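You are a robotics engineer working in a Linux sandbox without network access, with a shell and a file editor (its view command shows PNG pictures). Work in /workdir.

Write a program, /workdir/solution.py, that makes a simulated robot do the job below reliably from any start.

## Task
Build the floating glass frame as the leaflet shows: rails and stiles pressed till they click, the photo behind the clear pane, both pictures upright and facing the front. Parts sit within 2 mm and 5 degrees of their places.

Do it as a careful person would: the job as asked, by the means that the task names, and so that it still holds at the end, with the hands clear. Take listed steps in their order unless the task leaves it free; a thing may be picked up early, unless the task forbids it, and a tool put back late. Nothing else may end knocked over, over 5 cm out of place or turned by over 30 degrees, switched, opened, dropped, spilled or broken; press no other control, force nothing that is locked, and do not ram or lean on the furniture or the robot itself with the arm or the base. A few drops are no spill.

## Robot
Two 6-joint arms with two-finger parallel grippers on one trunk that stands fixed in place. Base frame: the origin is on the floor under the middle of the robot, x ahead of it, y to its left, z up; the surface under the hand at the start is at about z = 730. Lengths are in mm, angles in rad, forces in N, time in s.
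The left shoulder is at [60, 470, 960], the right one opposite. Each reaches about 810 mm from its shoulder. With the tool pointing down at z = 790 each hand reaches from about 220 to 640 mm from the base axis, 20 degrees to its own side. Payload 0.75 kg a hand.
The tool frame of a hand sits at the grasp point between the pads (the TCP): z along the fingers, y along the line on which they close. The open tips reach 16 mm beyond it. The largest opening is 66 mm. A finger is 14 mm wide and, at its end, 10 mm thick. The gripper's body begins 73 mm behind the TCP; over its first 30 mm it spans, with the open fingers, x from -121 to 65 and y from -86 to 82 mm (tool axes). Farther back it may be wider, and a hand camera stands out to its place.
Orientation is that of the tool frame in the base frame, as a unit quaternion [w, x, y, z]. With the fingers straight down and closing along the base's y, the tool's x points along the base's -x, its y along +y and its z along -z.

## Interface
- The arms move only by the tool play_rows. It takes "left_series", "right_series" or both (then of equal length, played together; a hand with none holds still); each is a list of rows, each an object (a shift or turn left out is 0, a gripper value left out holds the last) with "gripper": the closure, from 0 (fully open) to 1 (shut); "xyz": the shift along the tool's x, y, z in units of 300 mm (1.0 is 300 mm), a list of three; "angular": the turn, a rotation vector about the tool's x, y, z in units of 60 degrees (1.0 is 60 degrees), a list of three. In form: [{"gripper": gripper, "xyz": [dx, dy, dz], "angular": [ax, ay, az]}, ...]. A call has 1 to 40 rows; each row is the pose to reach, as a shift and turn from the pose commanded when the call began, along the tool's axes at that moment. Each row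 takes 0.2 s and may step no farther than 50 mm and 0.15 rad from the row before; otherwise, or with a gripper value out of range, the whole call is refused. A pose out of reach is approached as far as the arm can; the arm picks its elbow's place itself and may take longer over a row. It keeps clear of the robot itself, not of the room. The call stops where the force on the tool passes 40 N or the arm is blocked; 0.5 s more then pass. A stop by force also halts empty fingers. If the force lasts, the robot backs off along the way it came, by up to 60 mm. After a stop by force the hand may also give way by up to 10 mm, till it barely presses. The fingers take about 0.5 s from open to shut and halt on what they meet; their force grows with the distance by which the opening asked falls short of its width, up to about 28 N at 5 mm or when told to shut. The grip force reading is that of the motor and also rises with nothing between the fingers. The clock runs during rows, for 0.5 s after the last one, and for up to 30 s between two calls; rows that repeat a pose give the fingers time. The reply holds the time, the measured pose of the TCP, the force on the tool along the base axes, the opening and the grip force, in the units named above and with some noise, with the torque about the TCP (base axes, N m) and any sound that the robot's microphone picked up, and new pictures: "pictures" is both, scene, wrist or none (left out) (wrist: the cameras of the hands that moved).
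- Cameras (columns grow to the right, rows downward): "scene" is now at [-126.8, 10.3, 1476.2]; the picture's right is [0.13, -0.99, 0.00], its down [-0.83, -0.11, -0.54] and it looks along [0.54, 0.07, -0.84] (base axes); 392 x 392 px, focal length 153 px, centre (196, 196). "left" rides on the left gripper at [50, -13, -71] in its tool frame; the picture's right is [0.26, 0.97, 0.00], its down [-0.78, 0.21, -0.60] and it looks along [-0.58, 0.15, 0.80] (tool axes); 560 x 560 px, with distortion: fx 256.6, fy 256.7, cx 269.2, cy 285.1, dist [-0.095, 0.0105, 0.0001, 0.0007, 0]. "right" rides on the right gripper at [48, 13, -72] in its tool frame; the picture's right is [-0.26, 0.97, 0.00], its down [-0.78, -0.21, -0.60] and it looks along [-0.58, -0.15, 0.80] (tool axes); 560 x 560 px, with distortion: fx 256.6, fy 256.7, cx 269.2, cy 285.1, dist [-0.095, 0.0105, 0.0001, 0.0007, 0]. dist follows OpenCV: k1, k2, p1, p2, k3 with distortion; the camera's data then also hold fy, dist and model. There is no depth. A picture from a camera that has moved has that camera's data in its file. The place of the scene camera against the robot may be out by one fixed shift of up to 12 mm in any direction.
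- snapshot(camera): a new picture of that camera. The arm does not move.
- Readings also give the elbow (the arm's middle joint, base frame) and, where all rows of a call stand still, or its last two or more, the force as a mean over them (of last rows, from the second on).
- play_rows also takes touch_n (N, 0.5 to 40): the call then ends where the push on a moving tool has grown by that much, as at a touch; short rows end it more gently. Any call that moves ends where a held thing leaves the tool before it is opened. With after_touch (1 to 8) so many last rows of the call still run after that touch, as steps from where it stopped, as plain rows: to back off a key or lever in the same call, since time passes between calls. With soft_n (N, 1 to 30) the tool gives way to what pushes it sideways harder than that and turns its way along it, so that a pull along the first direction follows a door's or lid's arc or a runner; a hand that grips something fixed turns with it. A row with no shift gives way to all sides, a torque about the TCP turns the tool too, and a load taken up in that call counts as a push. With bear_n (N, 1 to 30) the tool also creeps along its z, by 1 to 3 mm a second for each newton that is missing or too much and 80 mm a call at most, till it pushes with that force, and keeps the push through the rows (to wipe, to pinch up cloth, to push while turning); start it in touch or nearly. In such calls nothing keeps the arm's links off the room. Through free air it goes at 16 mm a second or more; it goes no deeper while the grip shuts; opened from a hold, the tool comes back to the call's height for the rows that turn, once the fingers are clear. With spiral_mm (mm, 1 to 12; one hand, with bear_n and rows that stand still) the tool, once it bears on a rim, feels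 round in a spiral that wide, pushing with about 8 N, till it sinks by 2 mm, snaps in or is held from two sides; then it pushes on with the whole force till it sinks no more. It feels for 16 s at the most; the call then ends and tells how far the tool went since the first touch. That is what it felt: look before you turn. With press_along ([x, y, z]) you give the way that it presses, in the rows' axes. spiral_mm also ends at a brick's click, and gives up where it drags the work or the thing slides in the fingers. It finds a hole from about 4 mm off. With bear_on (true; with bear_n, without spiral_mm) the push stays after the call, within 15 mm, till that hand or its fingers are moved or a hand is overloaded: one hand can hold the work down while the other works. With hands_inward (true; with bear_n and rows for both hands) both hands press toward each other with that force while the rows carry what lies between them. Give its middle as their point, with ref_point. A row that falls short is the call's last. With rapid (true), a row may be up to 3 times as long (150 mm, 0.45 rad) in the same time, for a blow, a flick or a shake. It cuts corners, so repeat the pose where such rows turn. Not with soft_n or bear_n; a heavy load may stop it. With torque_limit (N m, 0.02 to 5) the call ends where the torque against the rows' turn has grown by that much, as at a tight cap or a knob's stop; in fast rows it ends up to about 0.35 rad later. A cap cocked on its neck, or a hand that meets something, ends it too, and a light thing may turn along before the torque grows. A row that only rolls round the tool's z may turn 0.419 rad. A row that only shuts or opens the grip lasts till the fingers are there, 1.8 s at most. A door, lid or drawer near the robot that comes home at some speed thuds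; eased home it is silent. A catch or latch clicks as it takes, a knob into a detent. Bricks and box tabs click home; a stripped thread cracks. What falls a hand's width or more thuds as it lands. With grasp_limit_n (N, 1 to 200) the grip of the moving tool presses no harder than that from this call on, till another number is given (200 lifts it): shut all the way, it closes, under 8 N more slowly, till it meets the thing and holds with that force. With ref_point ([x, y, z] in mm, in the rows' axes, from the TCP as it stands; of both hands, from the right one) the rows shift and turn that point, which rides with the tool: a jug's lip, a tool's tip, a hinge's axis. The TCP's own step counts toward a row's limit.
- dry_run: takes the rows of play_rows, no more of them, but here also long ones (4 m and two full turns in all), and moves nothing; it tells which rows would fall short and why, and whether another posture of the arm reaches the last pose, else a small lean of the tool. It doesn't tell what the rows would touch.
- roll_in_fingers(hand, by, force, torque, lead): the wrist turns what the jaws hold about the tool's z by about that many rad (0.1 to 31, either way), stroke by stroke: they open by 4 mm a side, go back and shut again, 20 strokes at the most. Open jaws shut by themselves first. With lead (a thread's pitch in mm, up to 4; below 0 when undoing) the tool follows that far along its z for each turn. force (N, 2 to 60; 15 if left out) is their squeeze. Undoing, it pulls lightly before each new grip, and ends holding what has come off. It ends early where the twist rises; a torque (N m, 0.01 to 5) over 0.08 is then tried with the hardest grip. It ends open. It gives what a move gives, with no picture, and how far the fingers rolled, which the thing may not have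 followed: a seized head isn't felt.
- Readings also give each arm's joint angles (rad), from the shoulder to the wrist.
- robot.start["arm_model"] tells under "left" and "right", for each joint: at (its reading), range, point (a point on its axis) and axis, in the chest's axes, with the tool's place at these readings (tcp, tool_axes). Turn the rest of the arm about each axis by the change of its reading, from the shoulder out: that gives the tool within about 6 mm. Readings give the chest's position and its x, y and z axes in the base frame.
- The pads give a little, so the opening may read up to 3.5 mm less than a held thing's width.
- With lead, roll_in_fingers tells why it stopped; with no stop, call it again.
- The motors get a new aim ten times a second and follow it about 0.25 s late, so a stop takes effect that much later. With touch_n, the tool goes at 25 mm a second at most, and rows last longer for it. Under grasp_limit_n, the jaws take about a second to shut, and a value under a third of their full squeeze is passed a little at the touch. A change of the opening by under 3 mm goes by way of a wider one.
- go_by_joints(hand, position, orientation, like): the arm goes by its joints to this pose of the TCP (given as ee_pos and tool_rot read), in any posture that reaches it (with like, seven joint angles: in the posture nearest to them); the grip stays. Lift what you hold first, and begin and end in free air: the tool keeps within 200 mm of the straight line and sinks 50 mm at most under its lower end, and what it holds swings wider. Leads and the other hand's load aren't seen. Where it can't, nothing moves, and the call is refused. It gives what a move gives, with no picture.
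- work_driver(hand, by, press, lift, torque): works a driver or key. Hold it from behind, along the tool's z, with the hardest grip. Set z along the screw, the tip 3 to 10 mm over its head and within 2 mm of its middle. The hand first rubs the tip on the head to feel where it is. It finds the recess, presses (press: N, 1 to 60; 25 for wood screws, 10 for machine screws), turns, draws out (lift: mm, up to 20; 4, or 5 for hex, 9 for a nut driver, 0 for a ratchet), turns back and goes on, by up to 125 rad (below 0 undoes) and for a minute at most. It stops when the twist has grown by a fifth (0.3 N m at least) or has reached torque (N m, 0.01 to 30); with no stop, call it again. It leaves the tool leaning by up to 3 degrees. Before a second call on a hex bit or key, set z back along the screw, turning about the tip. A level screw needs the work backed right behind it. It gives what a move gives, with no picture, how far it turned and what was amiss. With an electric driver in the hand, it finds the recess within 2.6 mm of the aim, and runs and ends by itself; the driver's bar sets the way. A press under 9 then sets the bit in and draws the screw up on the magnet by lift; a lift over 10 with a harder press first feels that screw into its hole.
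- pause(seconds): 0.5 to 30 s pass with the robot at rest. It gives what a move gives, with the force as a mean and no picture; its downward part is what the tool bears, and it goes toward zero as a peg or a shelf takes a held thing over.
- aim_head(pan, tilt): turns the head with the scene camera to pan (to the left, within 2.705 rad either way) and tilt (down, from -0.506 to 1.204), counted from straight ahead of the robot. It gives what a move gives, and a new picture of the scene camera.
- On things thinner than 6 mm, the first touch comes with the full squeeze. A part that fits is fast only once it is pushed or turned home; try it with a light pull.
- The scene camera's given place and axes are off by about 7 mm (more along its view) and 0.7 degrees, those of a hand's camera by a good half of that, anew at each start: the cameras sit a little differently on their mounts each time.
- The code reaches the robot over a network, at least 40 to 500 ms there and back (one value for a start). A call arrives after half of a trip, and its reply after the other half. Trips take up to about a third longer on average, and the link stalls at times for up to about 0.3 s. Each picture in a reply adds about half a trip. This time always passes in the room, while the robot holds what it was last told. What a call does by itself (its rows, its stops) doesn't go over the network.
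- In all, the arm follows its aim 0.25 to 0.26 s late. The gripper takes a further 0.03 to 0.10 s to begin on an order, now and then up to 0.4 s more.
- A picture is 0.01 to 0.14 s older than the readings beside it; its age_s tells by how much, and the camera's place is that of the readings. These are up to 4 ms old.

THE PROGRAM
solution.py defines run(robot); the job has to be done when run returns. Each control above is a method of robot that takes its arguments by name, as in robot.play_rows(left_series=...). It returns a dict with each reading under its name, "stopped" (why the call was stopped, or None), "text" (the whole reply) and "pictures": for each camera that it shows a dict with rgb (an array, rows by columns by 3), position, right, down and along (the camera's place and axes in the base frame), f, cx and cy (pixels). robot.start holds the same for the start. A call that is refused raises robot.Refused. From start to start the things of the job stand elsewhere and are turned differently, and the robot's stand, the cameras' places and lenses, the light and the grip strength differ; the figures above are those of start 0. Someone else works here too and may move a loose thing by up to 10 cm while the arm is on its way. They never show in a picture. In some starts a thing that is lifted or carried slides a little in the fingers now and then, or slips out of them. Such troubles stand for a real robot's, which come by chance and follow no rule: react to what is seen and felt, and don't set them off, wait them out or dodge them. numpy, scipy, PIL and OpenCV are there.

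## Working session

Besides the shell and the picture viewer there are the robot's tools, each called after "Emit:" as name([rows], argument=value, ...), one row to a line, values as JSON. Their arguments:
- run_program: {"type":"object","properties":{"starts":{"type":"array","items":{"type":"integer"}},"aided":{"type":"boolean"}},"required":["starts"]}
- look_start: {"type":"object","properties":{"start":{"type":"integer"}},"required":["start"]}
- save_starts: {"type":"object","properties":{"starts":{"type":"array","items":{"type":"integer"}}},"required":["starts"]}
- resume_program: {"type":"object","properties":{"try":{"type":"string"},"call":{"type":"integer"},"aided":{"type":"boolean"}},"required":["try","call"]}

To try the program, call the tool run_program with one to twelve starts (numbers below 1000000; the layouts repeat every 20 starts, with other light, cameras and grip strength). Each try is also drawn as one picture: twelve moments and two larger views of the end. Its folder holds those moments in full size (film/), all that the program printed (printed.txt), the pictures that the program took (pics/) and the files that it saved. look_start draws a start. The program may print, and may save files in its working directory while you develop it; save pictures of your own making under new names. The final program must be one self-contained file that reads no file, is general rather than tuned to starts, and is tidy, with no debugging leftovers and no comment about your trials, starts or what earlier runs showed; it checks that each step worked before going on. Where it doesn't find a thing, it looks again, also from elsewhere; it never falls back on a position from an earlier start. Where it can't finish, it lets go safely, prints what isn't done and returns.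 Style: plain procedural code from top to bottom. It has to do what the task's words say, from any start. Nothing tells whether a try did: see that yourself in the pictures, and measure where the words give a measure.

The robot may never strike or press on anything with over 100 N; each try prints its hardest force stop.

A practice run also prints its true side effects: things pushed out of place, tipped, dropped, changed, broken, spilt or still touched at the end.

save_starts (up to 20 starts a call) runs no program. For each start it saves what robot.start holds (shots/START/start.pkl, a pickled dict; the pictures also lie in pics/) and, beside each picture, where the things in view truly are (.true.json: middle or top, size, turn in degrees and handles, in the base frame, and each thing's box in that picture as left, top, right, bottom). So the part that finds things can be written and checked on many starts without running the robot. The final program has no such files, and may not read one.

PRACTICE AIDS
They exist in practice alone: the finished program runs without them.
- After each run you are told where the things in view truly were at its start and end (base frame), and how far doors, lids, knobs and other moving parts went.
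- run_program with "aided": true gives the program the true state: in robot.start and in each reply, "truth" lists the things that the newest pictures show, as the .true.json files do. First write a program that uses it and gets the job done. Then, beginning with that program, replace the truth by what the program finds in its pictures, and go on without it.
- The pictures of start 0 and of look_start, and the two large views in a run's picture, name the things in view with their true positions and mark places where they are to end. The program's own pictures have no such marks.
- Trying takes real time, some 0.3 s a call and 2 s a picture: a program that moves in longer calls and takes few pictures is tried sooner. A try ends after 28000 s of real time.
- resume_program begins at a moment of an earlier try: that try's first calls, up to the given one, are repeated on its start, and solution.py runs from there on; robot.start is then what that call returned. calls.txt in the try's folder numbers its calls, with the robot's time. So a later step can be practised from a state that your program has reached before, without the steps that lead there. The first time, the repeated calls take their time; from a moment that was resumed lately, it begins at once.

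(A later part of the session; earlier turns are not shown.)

```bash
cd /workdir && cat src/4arm.py
```

```text
# ---------------------------------------------------------------- the arms: geometry and what is learnt of it

SHOULDERS = {"left": shift(60, 470, 960), "right": shift(60, -470, 960)}
LINKS = [(2, 0, 0), (1, 0, 0), (1, 60, 300), (2, 0, 300), (1, 0, 0), (2, 0, 0)]    # axis, offset along x and z
UPPER_ARM, FOREARM, TOOL = np.hypot(60, 300), 300, shift(z=199.8)
LOWEST, HIGHEST = np.array([-1.9, -1.3, .42, -2.85, .28, -2.85]), np.array([1.9, 1.12, 2.75, 2.85, 2.05, 2.85])
RESTING = {"left": np.array([-.15, -.45, 1.9, 0, 1.5, 0]), "right": np.array([.15, -.45, 1.9, 0, 1.5, 0])}
STIFFNESS = np.array([150, 230, 280, 70, 90, 8])    # of the joints, in N m a radian
WORK_CENTRE = shift(500, 0, 760)
# How an arm may differ from its readings: joint offsets, bending under its weight, joint errors that change on the
# way, the pose of its stand against the plinth, and the pose of the tool on the wrist.
WANDER = np.radians([.1, .12, .15, .3, .3, .3])
ARM_DOUBT = np.r_[np.radians([.7, .7, .9, 2, 2, 3]), np.radians([0, .3, .5, 1.5, 1.5, 0]), WANDER,
                  12, 12, 4, np.radians([.1, .1, 1.2]), 3, 3, 3, np.radians([1, 1, 1])] + 1e-6
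ARM, THING = {}, {}


def frames(geometry, q):
    """The frames of the six joints and of the tool."""
    T, poses = geometry[0], []
    for (axis, x, z), c, s in zip(LINKS, np.cos(q), np.sin(q)):
        T = T @ np.array([[c, -s, 0, x], [s, c, 0, 0], [0, 0, 1, z], [0, 0, 0, 1]] if axis == 2 else
                         [[c, 0, s, x], [0, 1, 0, 0], [-s, 0, c, z], [0, 0, 0, 1]])
        poses.append(T)
    return poses + [T @ geometry[1]]


def angles(geometry, T):
    """The joint angles that put the tool at T, or as near to it as the arm reaches."""
    T = inv(geometry[0]) @ T @ inv(geometry[1])
    x, y, z = T[:3, 3]
    reach = min(np.sqrt(x * x + y * y + z * z), UPPER_ARM + FOREARM - .01)
    upper, lower = (np.arccos(np.clip((a * a + reach * reach - b * b) / (2 * a * reach), -1, 1))
                    for a, b in ((UPPER_ARM, FOREARM), (FOREARM, UPPER_ARM)))
    heading, lean = np.arctan2(y, x), np.arctan2(np.hypot(x, y), z)
    M = (turn(Z, np.degrees(heading)) @ turn(Y, np.degrees(lean + lower))).T @ T
    shoulder = lean - upper - np.arctan2(60, 300)
    return np.array([heading, shoulder, lean + lower - shoulder, np.arctan2(M[1, 2], M[0, 2]),
                     np.arccos(np.clip(M[2, 2], -1, 1)), np.arctan2(M[2, 1], -M[2, 0])])


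def nominal(hand):
    return SHOULDERS[hand], TOOL


def learnt(hand, errors):
    return WORK_CENTRE @ from_twist(errors[18:24]) @ inv(WORK_CENTRE) @ SHOULDERS[hand], TOOL @ from_twist(errors[24:])


def bend(hand, q, errors):
    """True joint angles less those that are read."""
    joints = frames(nominal(hand), q)
    weight = apply(joints[-1], [0, 0, -110])
    load = [np.cross(weight - T[:3, 3], -Z) @ T[:3, axis] / 300 for T, (axis, _, _) in zip(joints, LINKS)]
    return errors[:6] + errors[6:12] * load + errors[12:18]


def as_read(hand, q):
    read = q
    for _ in range(3):
        read = q - bend(hand, read, ARM[hand]["errors"])
    return read


def true_tool(hand, errors):
    read = ARM[hand]["read"]
    return frames(learnt(hand, errors), read + bend(hand, read, errors))[-1]


def tool(hand):
    return ARM[hand]["tool"]["T"]


def posture(hand, T):
    """True joint angles for a tool pose, or None where it is not well within reach."""
    q = angles(ARM[hand]["geometry"], T)
    return q if (q > LOWEST).all() and (q < HIGHEST).all() else None


def take_reading(hand, T=None):
    """Bring an arm's true posture up to date, with a newly read tool pose if there is one."""
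    arm = ARM[hand]
    if T is not None:
        read = angles(nominal(hand), T)
        keep = np.exp(-np.abs(read - arm.get("read", read)).sum() / 1.5)
        fade = np.r_[np.ones(12), np.full(6, keep), np.ones(12)]
        arm["read"], arm["errors"], arm["doubt"] = read, arm["errors"] * fade, arm["doubt"] * np.outer(fade, fade)
        arm["doubt"][12:18, 12:18] += np.diag(WANDER ** 2) * (1 - keep ** 2)
    arm["geometry"] = learnt(hand, arm["errors"])
    arm["q"] = arm["read"] + bend(hand, arm["read"], arm["errors"])
    arm["tool"]["T"] = frames(arm["geometry"], arm["q"])[-1]


def predict_tool(hand):
    """Give the tool's node the covariance that the arm's errors imply; return their effect on the tool."""
    arm = ARM[hand]
    arm["doubt"] += np.diag(np.r_[np.zeros(12), WANDER * .15, .1, .1, .05, 0, 0, 2e-4, np.zeros(6)] ** 2)
    back = inv(tool(hand))
    effect = np.stack([twist(back @ true_tool(hand, arm["errors"] + 1e-4 * e)) / 1e-4 for e in np.eye(30)], axis=1)
    arm["tool"]["cov"] = effect @ arm["doubt"] @ effect.T + spread(.02, .01)
    return effect, arm["tool"]["cov"]


def learn_arm(hand, effect, prior):
    """Kalman step: take over into the arm's errors what the pictures made of the tool's node."""
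    arm = ARM[hand]
    gain = arm["doubt"] @ effect.T @ np.linalg.inv(prior)
    for _ in range(3):
        arm["errors"] = arm["errors"] + gain @ twist(inv(true_tool(hand, arm["errors"])) @ tool(hand))
    arm["doubt"] = arm["doubt"] - gain @ (prior - arm["tool"]["cov"]) @ gain.T
    take_reading(hand)


# ---------------------------------------------------------------- keeping clear of things


def body(solids):
    """Solids made ready for distance queries: their planes, and points along their edges."""
    ends = np.array(solids)[:, CORNER_PAIRS].reshape(-1, 2, 3)
    counts = np.minimum(np.linalg.norm(ends[:, 0] - ends[:, 1], axis=1) // 14, 14).astype(int) + 2
    edge = np.repeat(np.arange(len(ends)), counts)
    share = (np.arange(len(edge)) - (np.cumsum(counts) - counts)[edge]) / (counts[edge] - 1)
    points = ends[edge, 0] + share[:, None] * (ends[edge, 1] - ends[edge, 0])
    return planes_of(solids).transpose(1, 0, 2).astype(np.float32), np.unique(points, axis=0)


def distance(points, planes):
    """A lower bound on the least distance between some points and some solids."""
    if not len(points):
        return np.inf
    return float((planes[..., :3] @ points.T.astype(np.float32) - planes[..., 3:]).max(0).min())


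def held(hand):
    return [name for name, thing in THING.items() if thing["parent"] is ARM[hand]["tool"]]


def holder(name):
    return next((hand for hand in HANDS if name in held(hand)), None)


def bulk(name, T=None):
    return [apply(where(THING[name]) if T is None else T, solid) for solid in SHAPES[name]["bulk"]]


def carried(hand):
    """The hand and what it holds, in the tool's frame."""
    return hand_solids(ARM[hand]["opening"]) + [s for name in held(hand) for s in bulk(name, THING[name]["T"])]


def arm_solids(hand, q):
    joints = frames(ARM[hand]["geometry"], q)
    return [apply(joints[1], box(-45, 105, -45, 45, 0, 345)), apply(joints[2], box(-45, 45, -45, 45, 0, 335))] + \
           [apply(joints[-1], solid) for solid in carried(hand)]


def surroundings(without=()):
    """The robot's own stand, the table, the leaflet, whatever lies beside the board, and the things not in a hand."""
    solids = [box(-400, 190, -650, 650, 0, 836), box(-260, -100, -70, 70, 0, 1600)]
    solids += [apply(T, box(-190, 70, -70, 70, -130, 45)) for T in SHOULDERS.values()]
    solids.append(box(0, 1500, -1500, 1500, 0, BOARD_TOP - 9))
    if "board" in THING:
        beyond = [box(250, 900, -1500, 1500, -9, 275), box(50, 900, -1500, -450, -9, 45)]
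        solids += [apply(where(THING["board"]), solid) for solid in beyond]
    return solids + [s for name in THING if name not in [*without, *held("left"), *held("right")] for s in bulk(name)]


def obstacles(hand, without=(), extra=()):
    return body(surroundings(without) + arm_solids(OTHER[hand], ARM[OTHER[hand]]["q"]) + list(extra))


def clearance(hand, q, mover, world):
    """The least distance between the world and the arm with the mover on its wrist."""
    joints = frames(ARM[hand]["geometry"], q)
    near = apply(inv(joints[-1]), world[1])
    forearm = joints[2][:3, 3] + np.outer(np.arange(7) * 50, joints[2][:3, 2])
    return min(distance(apply(joints[-1], mover[1]), world[0]), distance(forearm, world[0]) - 50,
               distance(near[np.sum(near * near, axis=1) < 290 ** 2], mover[0]))


def way_length(a, b):
    return float(np.linalg.norm((a - b) * [550, 550, 400, 170, 230, 140]))


def route(hand, goal, margin=30):
    """A short way of postures to the goal that gains room as it leaves either end; None if there is none."""
    arm = ARM[hand]
    mover, world = body(carried(hand)), obstacles(hand)
    stops = [arm["q"], goal]
    room = [clearance(hand, q, mover, world) for q in stops]
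    for q in stops[:2] * 40:
        T = frames(arm["geometry"], q)[-1]
        out = shift(*RNG.normal([-15, 0, 70], [35, 35, 55])) @ T @ shift(z=-RNG.uniform(0, 70))
        stops.append(posture(hand, out) if RNG.random() < .7 else
                     np.clip((stops[0] + goal) / 2 + RNG.normal([0, -.3, 0, 0, .1, 0], .35), LOWEST, HIGHEST))
    stops = [q for q in stops if q is not None]
    known = {}

    def is_free(leg):
        if leg not in known:
            a, b = stops[leg[0]], stops[leg[1]]
            samples = np.linspace(a, b, int(way_length(a, b) / 22) + 2)[1:]
            known[leg] = all(clearance(hand, q, mover, world) >=
                             min(margin, *(r - 3 + .1 * way_length(q, end) for r, end in zip(room, stops)))
                             for q in samples[RNG.permutation(len(samples))])
        return known[leg]

    length = np.array([[way_length(a, b) for b in stops] for a in stops])
    ways = [(0, *via, 1) for n in range(3) for via in itertools.permutations(range(2, len(stops)), n)]
    for way in sorted(ways, key=lambda w: sum(length[leg] + 30 for leg in zip(w, w[1:]))):
        legs = list(zip(way, way[1:]))
        if all(known.get(leg, True) for leg in legs) and all(map(is_free, legs[::2] + legs[1::2])):
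            return [stops[k] for k in way]
    return None


# ---------------------------------------------------------------- moving

ROBOT = {}


class Trouble(Exception):
    """A step did not work out."""


class Missing(Trouble):
    """A thing is not where it was thought to be."""

    def __init__(self, name, what):
        super().__init__(f"the {name} {what}")
        self.name = name


def call(control, **arguments):
    """Use one of the robot's controls and take its readings."""
    try:
        reply = getattr(ROBOT["robot"], control)(**arguments)
    except ROBOT["robot"].Refused as refusal:
        raise Trouble(f"the robot refused: {refusal}") from refusal
    note_readings(reply)
    for line in reply["text"].splitlines():
        if line.startswith("heard"):
            ROBOT["clicks"] += line.count("snap") + line.count("click") - line.count("pop")
    return reply


def check_hold():
    """Notice a part that has left the fingers."""
    for hand, arm in ARM.items():
        for name in held(hand):
            if arm["opening"] < arm["width"] / 2:
                THING[name].update(T=where(THING[name]), parent=None)
                raise Missing(name, "has slipped out of the fingers")


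def note_readings(reply):
    for hand in HANDS:
        if hand + "_ee_pos" in reply:
            w, x, y, z = reply[hand + "_tool_rot"]
            take_reading(hand, pose(reply[hand + "_ee_pos"], Rotation.from_quat([x, y, z, w]).as_matrix()))
            ARM[hand]["opening"] = reply[hand + "_opening"]


def lead(hand, read, side):
    """How far the command must lie beyond a posture, against sag and friction, when the joints turn to this side."""
    reach = np.hypot(*(frames(nominal(hand), read)[-1] - SHOULDERS[hand])[:2, 3])
    return np.radians([0, (290 - reach) / 370, .3, 0, -.15, 0] + side * [.1, .5 + reach / 880, .21, .13, .1, .16])


def send(hand, commands):
    """Command the arm to postures, one a row. Returns whether it could follow them all."""
    arm = ARM[hand]
    poses = [frames(nominal(hand), arm["command"])[-1]]
    for a, b in zip([arm["command"], *commands], commands):
        mm, degrees = apart(poses[-1], frames(nominal(hand), b)[-1])
        parts = int(max(mm / 46, degrees / 7.8, np.abs(b - a).max() / .25)) + 1
        poses += [frames(nominal(hand), q)[-1] for q in np.linspace(a, b, parts + 1)[1:]]
    for first in range(0, len(poses) - 1, 40):
        steps = [twist(inv(poses[first]) @ T) for T in poses[first + 1:first + 41]]
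        rows = [{"xyz": (d[:3] / 300).tolist(), "angular": (d[3:] / (np.pi / 3)).tolist()} for d in steps]
        reply = call("play_rows", **{hand + "_series": rows})
        followed = not reply["stopped"] and "out of reach" not in reply["text"]
        arm["command"] = commands[-1] if followed else arm["read"] + lead(hand, arm["read"], np.zeros(6))
        check_hold()
        if reply["stopped"]:
            raise Trouble(f"the {hand} arm was stopped: {reply['stopped']}")
        if not followed:
            return False
    return True


def play(hand, postures, touching=False):
    """Lead the arm through true postures, one a row. The joints end unstrained, so that they do not creep."""
    arm = ARM[hand]
    commands, last, side = [], arm["read"], arm["side"]
    for read in [as_read(hand, q) for q in postures]:
        turning = np.abs(read - last) > np.radians([.03, .04, .05, .12, .12, .12])
        side, last = np.where(turning, np.sign(read - last), side), np.where(turning, read, last)
        commands.append(read + lead(hand, read, side))
    commands += [commands[-1], read + lead(hand, read, .4 * side)]
    arm["side"] = side
    if send(hand, commands) and not touching:    # what the arm missed by is made up for from now on
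        arm["command"] = arm["read"] + lead(hand, arm["read"], .4 * side)


def bear(hand, steps, spot, jiggle=0.0):
    """Push through a spot of the tool's frame, in steps of (tool pose, force), one a row.

    The soft joints are strained so as to give just that force. Jiggling them frees them of their friction."""
    commands = []
    for k, (T, force) in enumerate(steps):
        q = angles(ARM[hand]["geometry"], T)
        joints, read = frames(ARM[hand]["geometry"], q), as_read(hand, q)
        torque = np.array([np.cross(apply(T, spot) - J[:3, 3], force) @ J[:3, axis] / 1000
                           for J, (axis, _, _) in zip(joints, LINKS)])
        side = np.sign(angles(ARM[hand]["geometry"], shift(z=-1) @ T) - q)
        side = jiggle * RNG.choice([-1, 1], 6) if jiggle and k < len(steps) - 2 else side
        commands.append(read + lead(hand, read, side) + torque / STIFFNESS)
    ARM[hand]["side"] = side
    send(hand, commands)


def ease_off(hand):
    """Take the strain out of an arm where it stands."""
    read = ARM[hand]["read"]
    send(hand, list(np.linspace(ARM[hand]["command"], read + lead(hand, read, .4 * ARM[hand]["side"]), 4)[1:]))


def paced(hand, stops, pace):
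    """Postures along a way, a row apart, that start and end slowly."""
    fine = np.vstack([np.linspace(a, b, 10, endpoint=False) for a, b in zip(stops, stops[1:])] + [stops[-1]])
    poses = [frames(ARM[hand]["geometry"], q)[-1] for q in fine]
    cost = np.cumsum([0] + [np.max(np.divide(apart(a, b), [pace, pace / 6])) + 1e-6 for a, b in zip(poses, poses[1:])])
    t = np.linspace(0, 1, int(1.2 * cost[-1]) + 3)[1:]
    at = (t - .25 * np.sin(2 * np.pi * t) / (2 * np.pi)) * cost[-1]
    return np.stack([np.interp(at, cost, joint) for joint in fine.T], axis=1)


def make_way(hand, postures):
    """Take the other arm aside if it is empty and near where this one is to go."""
    other = OTHER[hand]
    coming = body([solid for q in postures for solid in arm_solids(hand, q)])
    if not held(other) and clearance(other, ARM[other]["q"], body(carried(other)), coming) < 45:
        travel(other, RESTING[other])


def travel(hand, goal):
    """Go to a posture through free air."""
    stops = route(hand, goal)
    if stops is None and goal is not RESTING[hand] and not held(OTHER[hand]):
        travel(OTHER[hand], RESTING[OTHER[hand]])
    stops = stops or route(hand, goal) or route(hand, goal, 12)
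    if stops is None:
        raise Trouble(f"the {hand} arm finds no free way")
    play(hand, paced(hand, stops, 34 if held(hand) else 42))
    if way_length(ARM[hand]["q"], goal) > 60:
        raise Trouble(f"the {hand} arm does not get where it should")


def glide(hand, goal, pace=12.0, touching=False):
    """Take the tool along a straight line, by pace mm a row."""
    start = tool(hand)
    d = twist(inv(start) @ goal)
    rows = int(np.max(np.divide(apart(start, goal), [pace, pace / 4]))) + 1
    play(hand, [angles(ARM[hand]["geometry"], start @ from_twist(d * (k + 1) / rows)) for k in range(rows)], touching)


def settle(hand, goal, within, tries=4):
    """Correct the tool in free air till it is within so many mm of a pose along that pose's axes."""
    for _ in range(tries):
        if (np.abs((inv(goal) @ tool(hand))[:3, 3]) > within).any():
            glide(hand, goal)


def set_grip(hand, opening):
    call("play_rows", **{hand + "_series": [{"gripper": float(np.clip(1 - opening / 66, 0, 1))}]})
```

```bash
cd /workdir && cat src/5see.py
```

```text
# ---------------------------------------------------------------- looking


def calibrate_camera(hand, picture):
    """Where the camera truly sits on the hand, from the two fingers in its picture."""
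    fingers = [node(shift(y=side * ARM[hand]["opening"] / 2), form=finger_shape(side)) for side in (-1, 1)]
    s = -1 if hand == "left" else 1
    axes = {"right": [-s * .256, .967, 0], "down": [-.776, -s * .205, -.598], "along": [-.577, -s * .153, .802]}
    camera = node(camera_pose({"position": [48.4, s * 12.9, -72.1], **axes}), spread((5, 5, 7), .3))
    best_fit([make_view(picture, camera)], fingers, [camera], lambda c: c[:, 0].sum() > .75 * c[:, 1].sum(),
             (1, 1, 1, 1.3, 1.3, 1.6))
    ARM[hand]["camera"] = node(camera["T"], parent=ARM[hand]["tool"])
    ARM[hand]["mount as read"] = inv(frames(nominal(hand), ARM[hand]["read"])[-1]) @ camera_pose(picture)
    ARM[hand]["view"] = make_view(picture, ARM[hand]["camera"])


def robot_nodes():
    """The robot, as things that hide others."""
    nodes = [node(np.eye(4), form=shape([(s, HAND) for s in surroundings()[:4]]))]
    for hand, arm in ARM.items():
        links = [apply(inv(tool(hand)), solid) for solid in arm_solids(hand, arm["q"])[:2]]
        nodes.append(node(np.eye(4), None, arm["tool"],
                          shape([(s, HAND) for s in hand_solids(arm["opening"], 1.5) + links])))
    return nodes


def on_table(mm, degrees, T=np.eye(4)):
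    """Covariance of the pose of a thing that may slide and turn on the table."""
    return spread((mm, mm, .01), (.002, .002, degrees), T)


def loosen(name, mm, degrees):
    """Allow for a thing having moved: anyhow in a hand, else on the table, along with what it stands in."""
    if holder(name):
        THING[name]["cov"] = THING[name]["cov"] + spread(mm, degrees)
    else:
        base = chain(THING[name])[0]
        base["cov"] = base["cov"] + on_table(mm, degrees, base["T"])


def lodge(thing, parent, home, mm, degrees):
    """Let a thing stand in a stand or a seat, which keeps it within some mm and degrees of a pose on its parent."""
    slack = spread(mm, degrees)
    thing.update(T=home, cov=slack, parent=parent, home=home, slack=slack)
    return thing


def in_stand(name, board):
    return lodge(node(None, form=SHAPES[name]), board, shift(*STANDS[name], 4) @ turn(Y, -1.2), (.7, 1, .3), (.1, .7, .3))


def age(name):
    """Trust a thing's pose a little less than after the last look; a lodged thing is drawn to its home."""
    thing = THING[name]
    if holder(name) or thing["parent"] is None:
        loosen(name, *((.3, .3) if holder(name) else (.02, .01) if name == "plinth" else (.3, .15)))
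    else:
        thing["T"] = thing["home"] @ from_twist(.8 * twist(inv(thing["home"]) @ thing["T"]))
        thing["cov"] = .64 * thing["cov"] + .36 * thing["slack"]


def shows(count):
    """Whether enough of a thing's expected edge points were found, also of those that tell its place lengthwise."""
    return count[0] >= max(15, .5 * count[1]) and count[3] >= .45 * count[4] - 1.5


def merit(counts):
    return 3 * counts[:, 0].sum() - 2 * counts[:, 1].sum()


def snapshots(hands):
    for hand in hands:
        picture = call("snapshot", camera=hand)["pictures"][hand]
        take_reading(hand, camera_pose(picture) @ inv(ARM[hand]["mount as read"]))
        ARM[hand]["view"] = make_view(picture, ARM[hand]["camera"])
    return [ARM[hand]["view"] for hand in hands]


def interpret(views, wanted=()):
    """Fit arms and things to the views. Returns, by name, the found and the expected edge points of each thing."""
    names = list(THING)
    before = {name: save([THING[name]]) for name in names}
    for name in names:
        age(name)
    priors = {hand: predict_tool(hand) for hand in HANDS}
    free = [ARM[hand]["tool"] for hand in HANDS] + list(THING.values())

    def good(counts):
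        return shows(counts.sum(0)) and all(shows(counts[names.index(name)]) for name in wanted)

    counts = best_fit(views, list(THING.values()) + robot_nodes(), free, good, (1, 1.5, 2.5, 4))
    for name, count in zip(names, counts):
        near = min(apart(where(view["node"]), where(THING[name]))[0] for view in views) < 380
        if not (shows(count) and (near or name in [*wanted, "board"])):
            restore(before[name])
    for hand in HANDS:
        if shows(counts.sum(0)) and counts[:, 0].sum() > 60:
            learn_arm(hand, *priors[hand])
        take_reading(hand)
    return dict(zip(names, counts))


def look(hands, wanted=()):
    """Take new pictures with these hands. Returns whether they show the wanted things where they were expected."""
    counts = interpret(snapshots(hands), wanted)
    return all(shows(counts[name]) for name in wanted)


def dark_patches(view, hiding, region, size, patch, colour, count, least):
    """Poses of the rectangles of a given size that stand out darkest in a colour in a level region, best first."""
    cell = 4
    xs, ys = (np.arange(-s / 2, s / 2, cell) for s in size)
    grid = np.stack([*np.meshgrid(xs, ys, indexing="ij"), np.zeros((len(xs), len(ys)))], axis=2)
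    points = apply(region, grid.reshape(-1, 3))
    pixels = project(view, apply(inv(where(view["node"])), points)).reshape(len(xs), len(ys), 2).astype(np.float32)
    light = cv2.remap(np.log(view["image"]) @ np.float32(colour), pixels, None, cv2.INTER_LINEAR)
    seen = in_sight(view, hiding, points).reshape(light.shape)
    if seen.sum() < 100:
        return []
    light[~seen] = np.median(light[seen])
    half = int(np.hypot(*patch) / 2 + 24) // cell
    offsets = np.stack(np.mgrid[-half:half + 1, -half:half + 1], axis=2) * cell
    yaws, scores = np.arange(-90, 90, 5), []
    for yaw in yaws:
        local = offsets @ turn(Z, yaw)[:2, :2]
        beyond = (np.abs(local) - np.divide(patch, 2)).max(2)
        rim = (beyond > 6) & (beyond < 22)
        inside, *sides = (cv2.filter2D(light, -1, (m / m.sum()).astype(np.float32))
                          for m in (beyond < 0, rim & (local[..., 0] > 0), rim & (local[..., 0] < 0)))
        scores.append((np.min(sides, axis=0) + np.mean(sides, axis=0)) / 2 - inside)
    best, turned = np.max(scores, axis=0), np.argmax(scores, axis=0)
    found = []
    while len(found) < count and best.max() > least:
        at = np.unravel_index(best.argmax(), best.shape)
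        T = pose(grid[at]) @ turn(Z, yaws[turned[at]])
        found.append(region @ T)
        best[(np.abs(apply(inv(T), grid)[..., :2]) < np.multiply(patch, .8) + 6).all(2)] = 0
    return found


def find_kit(view):
    """Find the plinth and the board with its stands in a view of the scene camera."""
    hiding, top, tries = robot_nodes(), BOARD_TOP + PLINTH_HEIGHT, []
    for T in dark_patches(view, hiding, shift(520, 0, top), (640, 1000), (110, 220), (-1, 2.5, -1), 3, .1) * 2:
        kit = {"plinth": node(T, spread((8, 8, 6), (.3, .3, 3)), form=SHAPES["plinth"])}
        kit["board"] = node(shift(-50, 0, -PLINTH_HEIGHT), spread((15, 15, .1), (0, 0, 1.5)), kit["plinth"],
                            SHAPES["board"])
        kit.update({name: in_stand(name, kit["board"]) for name in STANDS})
        counts = fit([view], list(kit.values()) + hiding, [kit["plinth"], kit["board"]])
        tries.append((merit(counts), shows(counts[0]), kit))
    _, found, kit = max(tries, key=lambda t: t[0], default=(0, False, None))
    if found:
        kit["plinth"].update(T=levelled(kit["plinth"]["T"], shift(z=top)), cov=on_table(.05, .02))
        kit["board"].update(T=levelled(where(kit["board"]), shift(z=BOARD_TOP)), parent=None, cov=on_table(6, 1))
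        THING.update(kit)
    return found


def black_patches(view):
    """Where a view shows what may be rails or stiles lying on the board, other than those that are known."""
    region, hiding = where(THING["board"]) @ shift(z=14), list(THING.values()) + robot_nodes()
    known = body([s for name in THING if name != "board" for s in bulk(name)] + bulk("board")[1:])[0]
    return [T for T in dark_patches(view, hiding, region, (360, 810), (30, 134), (1, .5, -.5), 6, .45)
            if distance(T[None, :3, 3], known) > 16]


def end_match(view, stile, others):
    """How well the colours around a stile's two ends agree with its tenon and dowel, from 0 to 2."""
    camera, score = where(view["node"]), 0
    grid = np.mgrid[-15:16, -15:16].reshape(2, -1).T
    for end in apply(where(stile), [[0, 0, -6], [0, 0, STILE_LENGTH + 5]]):
        points = end + grid @ camera[:3, :2].T
        pixels = project(view, apply(inv(camera), points)).astype(np.float32)
        material = cast([stile] + others, camera[:3, 3], unit(points - camera[:3, 3]))[1].reshape(31, 31)
        light = cv2.erode(np.isin(material, (PALE, BOARD, UNKNOWN)).astype(np.uint8), np.ones((5, 5)))
        used = (light.ravel() > 0) & in_picture(view, pixels)
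        pale = cv2.GaussianBlur((material == PALE).astype(float), (0, 0), 1).ravel()[used]
        if pale.sum() > 8:
            colour = np.log(cv2.remap(view["image"], pixels[None], None, cv2.INTER_LINEAR)[0][used])
            terms = np.c_[colour, grid[used], np.ones(len(pale))]
            score += 1 - np.var(terms @ np.linalg.lstsq(terms, pale, rcond=None)[0] - pale) / np.var(pale)
    return score


def identify(view, patch):
    """Which black part lies at a patch: its node, or None where the view does not tell for sure."""
    others = list(THING.values()) + robot_nodes()
    ends = apply(patch, box(-10, 10, -74, 74, 0, 10))
    if in_sight(view, others, ends).sum() < 7 or apart(where(view["node"]), patch)[0] > 400:
        return None
    parts, counts = [], []
    for form, lie in LYING:
        T = patch @ shift(z=-14) @ lie
        part = node(T, spread((6, 6, .4), (.3, .3, 3), T), form=form)
        counts.append(best_fit([view], [part] + others, [part], lambda c: c[0, 0] > .9 * c[0, 1], (1, 1.6))[0])
        parts.append(node(levelled(part["T"], T), on_table(1, .5, part["T"]), form=form))
    found, expected, possible = np.transpose(counts)[:3] + 1e-3
    s = 2 + int(found[3] / expected[3] > found[2] / expected[2] + .05)
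    bottom, top, stile = parts[0], parts[1], parts[s]
    flipped = node(stile["T"] @ shift(z=STILE_LENGTH) @ turn(Y, 180), stile["cov"], form=STILE)
    matches = [end_match(view, guess, others) for guess in (stile, flipped)]
    if found[s] > .75 * expected[s] and max(matches) > 1.1:
        return (stile, flipped)[int(np.argmax(matches))] if abs(matches[0] - matches[1]) > .3 else None
    if found[0] > .8 * possible[0] and found[0] > 80:
        return bottom
    if found[1] > .88 * expected[1] and found[1] > 50 and found[2] < .82 * expected[2] and found[0] < .65 * possible[0]:
        return top
    return None


def view_from(hand, T):
    """The view that the hand's camera would have with the tool at T, and the hand that would be in it."""
    base = node(T, spread(2, .7))
    return ({**ARM[hand]["view"], "node": node(ARM[hand]["camera"]["T"], parent=base)},
            node(np.eye(4), None, base, ARM[hand]["open hand"]))


def go_and_face(hand, spot, distances, worth, extra=()):
    """Take an empty hand to where its camera gets the view of a spot that is worth the most."""
    if ARM[hand]["opening"] < 60:
        set_grip(hand, 66)
    mover, world = body(carried(hand)), obstacles(hand, extra=extra)
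    candidates = []
    for _ in range(4000):
        T = pose(spot) @ aim(RNG.uniform(-180, 180), RNG.uniform(0, 85), RNG.uniform(-180, 180))
        candidates.append(posture(hand, T @ shift(RNG.uniform(-10, 60), 0, -RNG.uniform(*distances))))
    candidates = [q for q in candidates if q is not None]
    candidates.sort(key=lambda q: way_length(q, ARM[hand]["q"]) * RNG.uniform(.3, 1))
    free = list(itertools.islice((q for q in candidates if clearance(hand, q, mover, world) > 30), 70))
    if not free:
        raise Trouble(f"the {hand} hand finds no place to look from")
    scores = [worth(*view_from(hand, frames(ARM[hand]["geometry"], q)[-1])) - way_length(q, ARM[hand]["q"]) / 5000
              for q in free]
    travel(hand, free[int(np.argmax(scores))])


def overlook(hand, patch):
    """Go to where the hand's camera shows a patch of the board whole, with what lies around it and the plinth."""
    spot = patch[:3, 3]
    whole = apply(patch, RNG.uniform(-1, 1, (80, 3)) * [28, 95, 14])
    area = spot + RNG.uniform(-1, 1, (80, 3)) * [100, 130, 0]
    anchor = apply(where(THING["plinth"]), SHAPES["plinth"]["points"][::12] * [1, 1, 0])
    hiding = list(THING.values()) + robot_nodes()[2 - HANDS.index(hand):][:1]

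    def worth(view, own_hand):
        steep = -unit(spot - where(view["node"])[:3, 3])[2]
        shares = [in_sight(view, hiding + [own_hand], points).mean() for points in (whole, area, anchor)]
        return np.dot(shares, [3, 1, .4]) + steep

    go_and_face(hand, spot, (170, 260), worth)


def search_board(hints=()):
    """Find the rails and stiles that are not known, looking closely at one dark patch after the other."""
    hands = [hand for hand in HANDS if not held(hand)]
    hints = [*hints, *black_patches(scene_view())]
    for attempt in range(14):
        if all(name in THING for name in RAILS + STILES):
            return
        board = where(THING["board"])
        hint = hints.pop(0) if hints else board @ shift(RNG.uniform(-110, 20), (250, -250, 0)[attempt % 3], 14)
        hand = min(hands, key=lambda h: apart(SHOULDERS[h], hint)[0])
        overlook(hand, hint)
        view, = snapshots([hand])
        interpret([view])
        patches = black_patches(view)
        for patch in patches + patches[::-1]:
            hints = [T for T in hints if apart(T, patch)[0] > 35]
            if any(apart(patch, pose(bulk(name)[0].mean(0)))[0] < 30 for name in THING):
                continue
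            part = identify(view, patch)
            wanting = [name for name in RAILS + STILES if part and name not in THING and SHAPES[name] is part["shape"]]
            if wanting:
                THING[wanting[0]] = part
            else:
                hints.append(patch)
    raise Trouble("not all rails and stiles are to be found")


def scene_view():
    picture = call("snapshot", camera="scene")["pictures"]["scene"]
    return make_view(picture, node(camera_pose(picture)))


def find_plinth():
    """Find the plinth again, with what stands on it, by fitting it to the scene camera's picture from many places."""
    view, plinth, tries = scene_view(), THING["plinth"], []
    things, last = [thing for thing in THING.values() if chain(thing)[0] is plinth], plinth["T"]
    hiding = [THING[name] for name in STANDS if chain(THING[name])[0] is not plinth] + robot_nodes()
    for x, y in itertools.product(range(-100, 101, 25), repeat=2):
        if np.hypot(x, y) < 115:
            plinth.update(T=shift(x, y) @ last, cov=spread((9, 9, 6), (.3, .3, 4)))
            counts = fit([view], things + hiding, [plinth])
            tries.append((merit(counts[:len(things)]), levelled(plinth["T"], last)))
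    plinth.update(T=max(tries, key=lambda t: t[0])[1], cov=on_table(4, 1.5))


def get_bearings(robot):
    """Calibrate the cameras and find every part."""
    ROBOT.update(robot=robot, clicks=0)
    THING.clear()
    for hand in HANDS:
        ARM[hand] = {"errors": np.zeros(30), "doubt": np.diag(ARM_DOUBT ** 2), "tool": node(np.eye(4)),
                     "side": np.zeros(6), "open hand": shape([(s, HAND) for s in hand_solids(66, 1.5)])}
    note_readings(robot.start)
    for hand in HANDS:
        ARM[hand]["command"] = ARM[hand]["read"] + lead(hand, ARM[hand]["read"], np.zeros(6))
        calibrate_camera(hand, robot.start["pictures"][hand])
    view = make_view(robot.start["pictures"]["scene"], node(camera_pose(robot.start["pictures"]["scene"])))
    for pan, tilt in ((0, 1), (.3, .85), (-.3, .85), (0, .7)):
        if find_kit(view):
            return search_board()
        for hand in HANDS:
            travel(hand, RESTING[hand])
        call("aim_head", pan=pan, tilt=tilt)
        view = scene_view()
    raise Trouble("the plinth is not to be seen")
```

```bash
cd /workdir && cat src/6act.py
```

```text
# ---------------------------------------------------------------- choosing grips

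PAD = shift(4, 0, 10)    # where the fingers touch, in the tool's frame
SPARE = 18               # how much wider than a part the fingers open around it
# How far above its place a part first meets its seat, and where the fingers must let go of it.
ENTRY = {"bottom rail": POCKET_DEPTH, "top rail": DOWEL_LENGTH, "backdrop": SLOT_DEPTH,
         **dict.fromkeys(STILES, TENON_LENGTH), **dict.fromkeys(PANES, STILE_LENGTH + GROOVE_DEPTH)}
RELEASE = {"clear pane": 14}


def grips(name):
    """The ways to hold a part: what speaks against each, the tool's pose in the part's frame, and the width held."""
    if name in STILES:
        ways = [(abs(z - 28) / 25 + abs(tilt - 60) / 30, shift(z=z) @ aim(azimuth, tilt), 28 if azimuth % 180 else 18)
                for z in (24, 34, 50, 70, 100) for tilt in (55, 65, 75, 90) for azimuth in (0, 90, 180, 270)]
    elif name in RAILS:
        ways = [(abs(y) / 12 + tilt / 40, shift(0, y, 10 if name == "top rail" else 17) @ aim(azimuth, tilt), 28)
                for y in (0, -10, 10, -25, 25, -45, 45) for tilt in (0, 15, 30, 40, 48) for azimuth in (90, -90)]
    else:
        thick, half, top = SHAPES[name]["bulk"][0][7] * [2, 1, 1]
        ways = [(abs(y) / 25 + tilt / 60 + (depth < 10) / 2, shift(0, y, top - depth) @ aim(azimuth, tilt), thick)
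                for y in np.linspace(-.75, .75, 7) * half for tilt in (0, 20, 35, 48, 60, 72) for azimuth in (90, -90)
                for depth in {"clear pane": [5], "photo pane": [5, 12], "backdrop": [12]}[name]]
        if name == "backdrop":
            ways += [(3.5, shift(0, -side * (half - 10), z) @ aim(90 * side, tilt), thick)
                     for z in (110, 150, 190) for tilt in (60, 75, 90) for side in (1, -1)]
    return [(cost, G @ turn(Z, roll) @ inv(PAD), width) for cost, G, width in ways for roll in (0, 180)]


def goals(name):
    """The poses in which a part is in its place."""
    place = where(THING["plinth"]) @ PLACES[name]
    return [place] if name in ("photo pane", "backdrop") else [place, place @ turn(Z, 180)]


def scene_with(name, T, without=(), extra=()):
    """The obstacles for a hand at a part that stands at T."""
    return body(surroundings([name, *without]) + bulk(name, T) + list(extra))


@functools.lru_cache(maxsize=None)
def hand_bodies(opening):
    solids = hand_solids(opening)
    return body(solids[:6]), body(solids[6:])


def awkwardness(hand, T, grip, world, lift, least=5):
    """What speaks against a grip on a part that stands at T and is lifted from there; inf if it cannot be."""
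    _, G, width = grip
    postures = []
    for at in (T @ G, T @ G @ shift(z=-35), shift(z=lift) @ T @ G):
        postures.append(posture(hand, at))
        if postures[-1] is None:
            return np.inf
    fingers, palm = hand_bodies(round(width + SPARE))
    room = min(min(4 * clearance(hand, q, fingers, world), clearance(hand, q, palm, world)) for q in postures[:2])
    reach = min(np.min(postures - LOWEST), np.min(HIGHEST - postures))
    return np.inf if room < least else max(20 - room, 0) / 8 + max(.35 - reach, 0) * 7


def fitting(hand, name, grip, world, least=5):
    """The awkwardness of fitting a part with a grip, and the goal that suits the grip best."""
    release = RELEASE.get(name, 0)
    return min(((awkwardness(hand, shift(z=release) @ goal, grip, world, ENTRY[name] + 25 - release, least), goal)
                for goal in goals(name)), key=lambda option: option[0])


def seat_scene(name):
    return scene_with(name, shift(z=RELEASE.get(name, 0)) @ goals(name)[0], PANES if name in PANES else ())


def plan(name):
    """The hand and the grip to take a part with, and where to bring it for another grip if that is needed."""
    giver, T = holder(name), where(THING[name])
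    ways = [(hand, grip) for hand in HANDS if hand != giver for grip in grips(name)]
    here, there = scene_with(name, T, extra=arm_solids(giver, ARM[giver]["q"]) if giver else ()), seat_scene(name)
    taking = np.array([awkwardness(hand, T, grip, here, 35) for hand, grip in ways])
    placing = np.array([grip[0] + fitting(hand, name, grip, there)[0] for hand, grip in ways])
    best = int(np.argmin(taking + placing))
    options = [(taking[best] + placing[best], *ways[best], None)]
    if options[0][0] > placing.min() + 4 and not giver:
        first = [k for k in np.argsort(taking + [.5 * grip[0] for _, grip in ways])[:12] if taking[k] < np.inf]
        second = [k for k in np.argsort(placing)[:20] if placing[k] < np.inf]
        for stop in itertools.islice(meeting_spots(name) if name in STANDS else free_spots(name), 120):
            world = scene_with(name, stop)
            leaving, k = min(((taking[k] + .5 * ways[k][1][0] + awkwardness(ways[k][0], stop, ways[k][1], world, 35), k)
                              for k in first), default=(np.inf, 0))
            if leaving == np.inf:
                continue
            hand, grip = ways[k]
            if name in STANDS:
                world = scene_with(name, stop, extra=arm_solids(hand, posture(hand, stop @ grip[1])))
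            retaking = min((placing[j] + awkwardness(ways[j][0], stop, ways[j][1], world, 35) for j in second
                            if name not in STANDS or ways[j][0] != hand), default=np.inf)
            options.append((2 + .3 * leaving + retaking, hand, grip, stop))
    cost, hand, grip, stop = min(options, key=lambda option: option[0])
    if cost == np.inf:
        raise Trouble(f"no grip on the {name} leads to its place")
    return hand, grip, stop


def free_spots(name):
    """Random poses in which a part would lie free on the board, on the face that it lies on."""
    board, T = where(THING["board"]), where(THING[name])
    middle = bulk(name)[0].mean(0) * [1, 1, 0]
    others = body([s for other in THING if other not in (name, "board") for s in bulk(other)] + bulk("board")[1:])[0]
    for _ in range(3000):
        spot = apply(board, [RNG.uniform(-150, 50), RNG.uniform(-330, 330), 0]) * [1, 1, 0]
        stop = pose(spot) @ turn(Z, RNG.uniform(-180, 180)) @ pose(-middle) @ T
        points = body(bulk(name, stop))[1]
        if (np.abs(apply(inv(board), points)[:, :2]) < [172, 390]).all() and distance(points, others) > 20:
            yield stop


def meeting_spots(name):
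    """Random upright poses in free air in which a part may pass from one hand to the other."""
    others = body(surroundings([name]))[0]
    for _ in range(3000):
        stop = shift(*RNG.uniform([300, -100, 800], [520, 100, 1000])) @ turn(Z, RNG.uniform(-15, 15))
        if distance(body(bulk(name, stop))[1], others) > 50:
            yield stop


# ---------------------------------------------------------------- taking and leaving parts


def tool_for(name, T):
    """The tool's pose that puts a held part at T."""
    return T @ inv(THING[name]["T"])


def reachable(hand, T):
    q = posture(hand, T)
    if q is None:
        raise Trouble(f"the {hand} arm does not reach")
    return q


def pick(name, hand, grip, stop):
    """Take a part from where it lies or stands, or from the other hand, and lift it clear."""
    (_, G, width), thing, giver = grip, THING[name], holder(name)
    set_grip(hand, width + SPARE)
    postures = [reachable(hand, where(thing) @ G @ shift(z=-back)) for back in (35, 0)]
    make_way(hand, postures)
    travel(hand, postures[0])
    loosen(name, 2, .5)
    if not look(HANDS if giver else [hand], [name]):
        raise Missing(name, "is not where it was")
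    settle(hand, where(thing) @ G @ shift(z=-25), (4, 2, 4), 2)
    glide(hand, where(thing) @ G, 7)
    if look(HANDS if giver else [hand], [name]) or name in STANDS:    # a pane hardly shows edge on
        settle(hand, where(thing) @ G, (2, 1.2, 1.5))
        set_grip(hand, 0)
    if abs(ARM[hand]["opening"] + .8 - width) > min(3, width / 2):
        draw_back(hand, width + SPARE)
        raise Missing(name, "is not between the fingers")
    ARM[hand]["width"], T = ARM[hand]["opening"], where(thing)
    thing.update(T=inv(tool(hand)) @ T, parent=ARM[hand]["tool"], cov=spread(1.5, 2), stop=stop)
    if giver:
        draw_back(giver, width + SPARE)
    else:
        thing["origin"] = T
        glide(hand, shift(z=35) @ tool(hand), 7)
    look_at_held(HANDS if giver else [hand], name)


def look_at_held(hands, name):
    """Find a held part in new pictures, even if it has slid between the fingers. Returns the counts of the fit."""
    thing, views = THING[name], snapshots(hands)
    for mm, degrees in ((0, 0), (3, 4), (6, 10)):
        thing["cov"] = thing["cov"] + spread((mm, 0, mm), (0, degrees, 0), thing["T"])
        counts = interpret(views, [name])
        if shows(counts[name]):
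            return counts
    raise Trouble(f"the {name} does not show in the fingers")


def draw_back(hand, opening):
    """Open the fingers and draw them back from a part."""
    set_grip(hand, opening)
    glide(hand, tool(hand) @ shift(z=-35), 8)


def put_down(hand, name, stop):
    """Set a part down on the board or into its stand."""
    postures = [reachable(hand, tool_for(name, shift(z=height) @ stop)) for height in (35, 0)]
    make_way(hand, postures)
    travel(hand, postures[0])
    look_at_held([hand], name)
    over = 23 if name in STANDS else 4
    glide(hand, tool_for(name, shift(z=over + 3) @ stop), 8)
    settle(hand, tool_for(name, shift(z=over) @ stop), (2, .6, 2) if name in STANDS else 2.5)
    glide(hand, tool_for(name, shift(z=-1) @ stop), 2, touching=True)
    THING[name] = in_stand(name, THING["board"]) if name in STANDS else node(stop, on_table(4, 2, stop), form=SHAPES[name])
    draw_back(hand, ARM[hand]["opening"] + SPARE)
    look([hand], [name])


def fetch(name):
    """Get a part into a hand, in a grip that suits its place. Returns the hand."""
    for _ in range(5):
        hand = holder(name)
        if hand and THING[name]["stop"] is None:
            return hand
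        if hand and name in STANDS:
            travel(hand, reachable(hand, tool_for(name, THING[name]["stop"])))
        elif hand:
            put_down(hand, name, THING[name]["stop"])
        pick(name, *plan(name))
    raise Trouble(f"the {name} does not get into a suitable grip")
```

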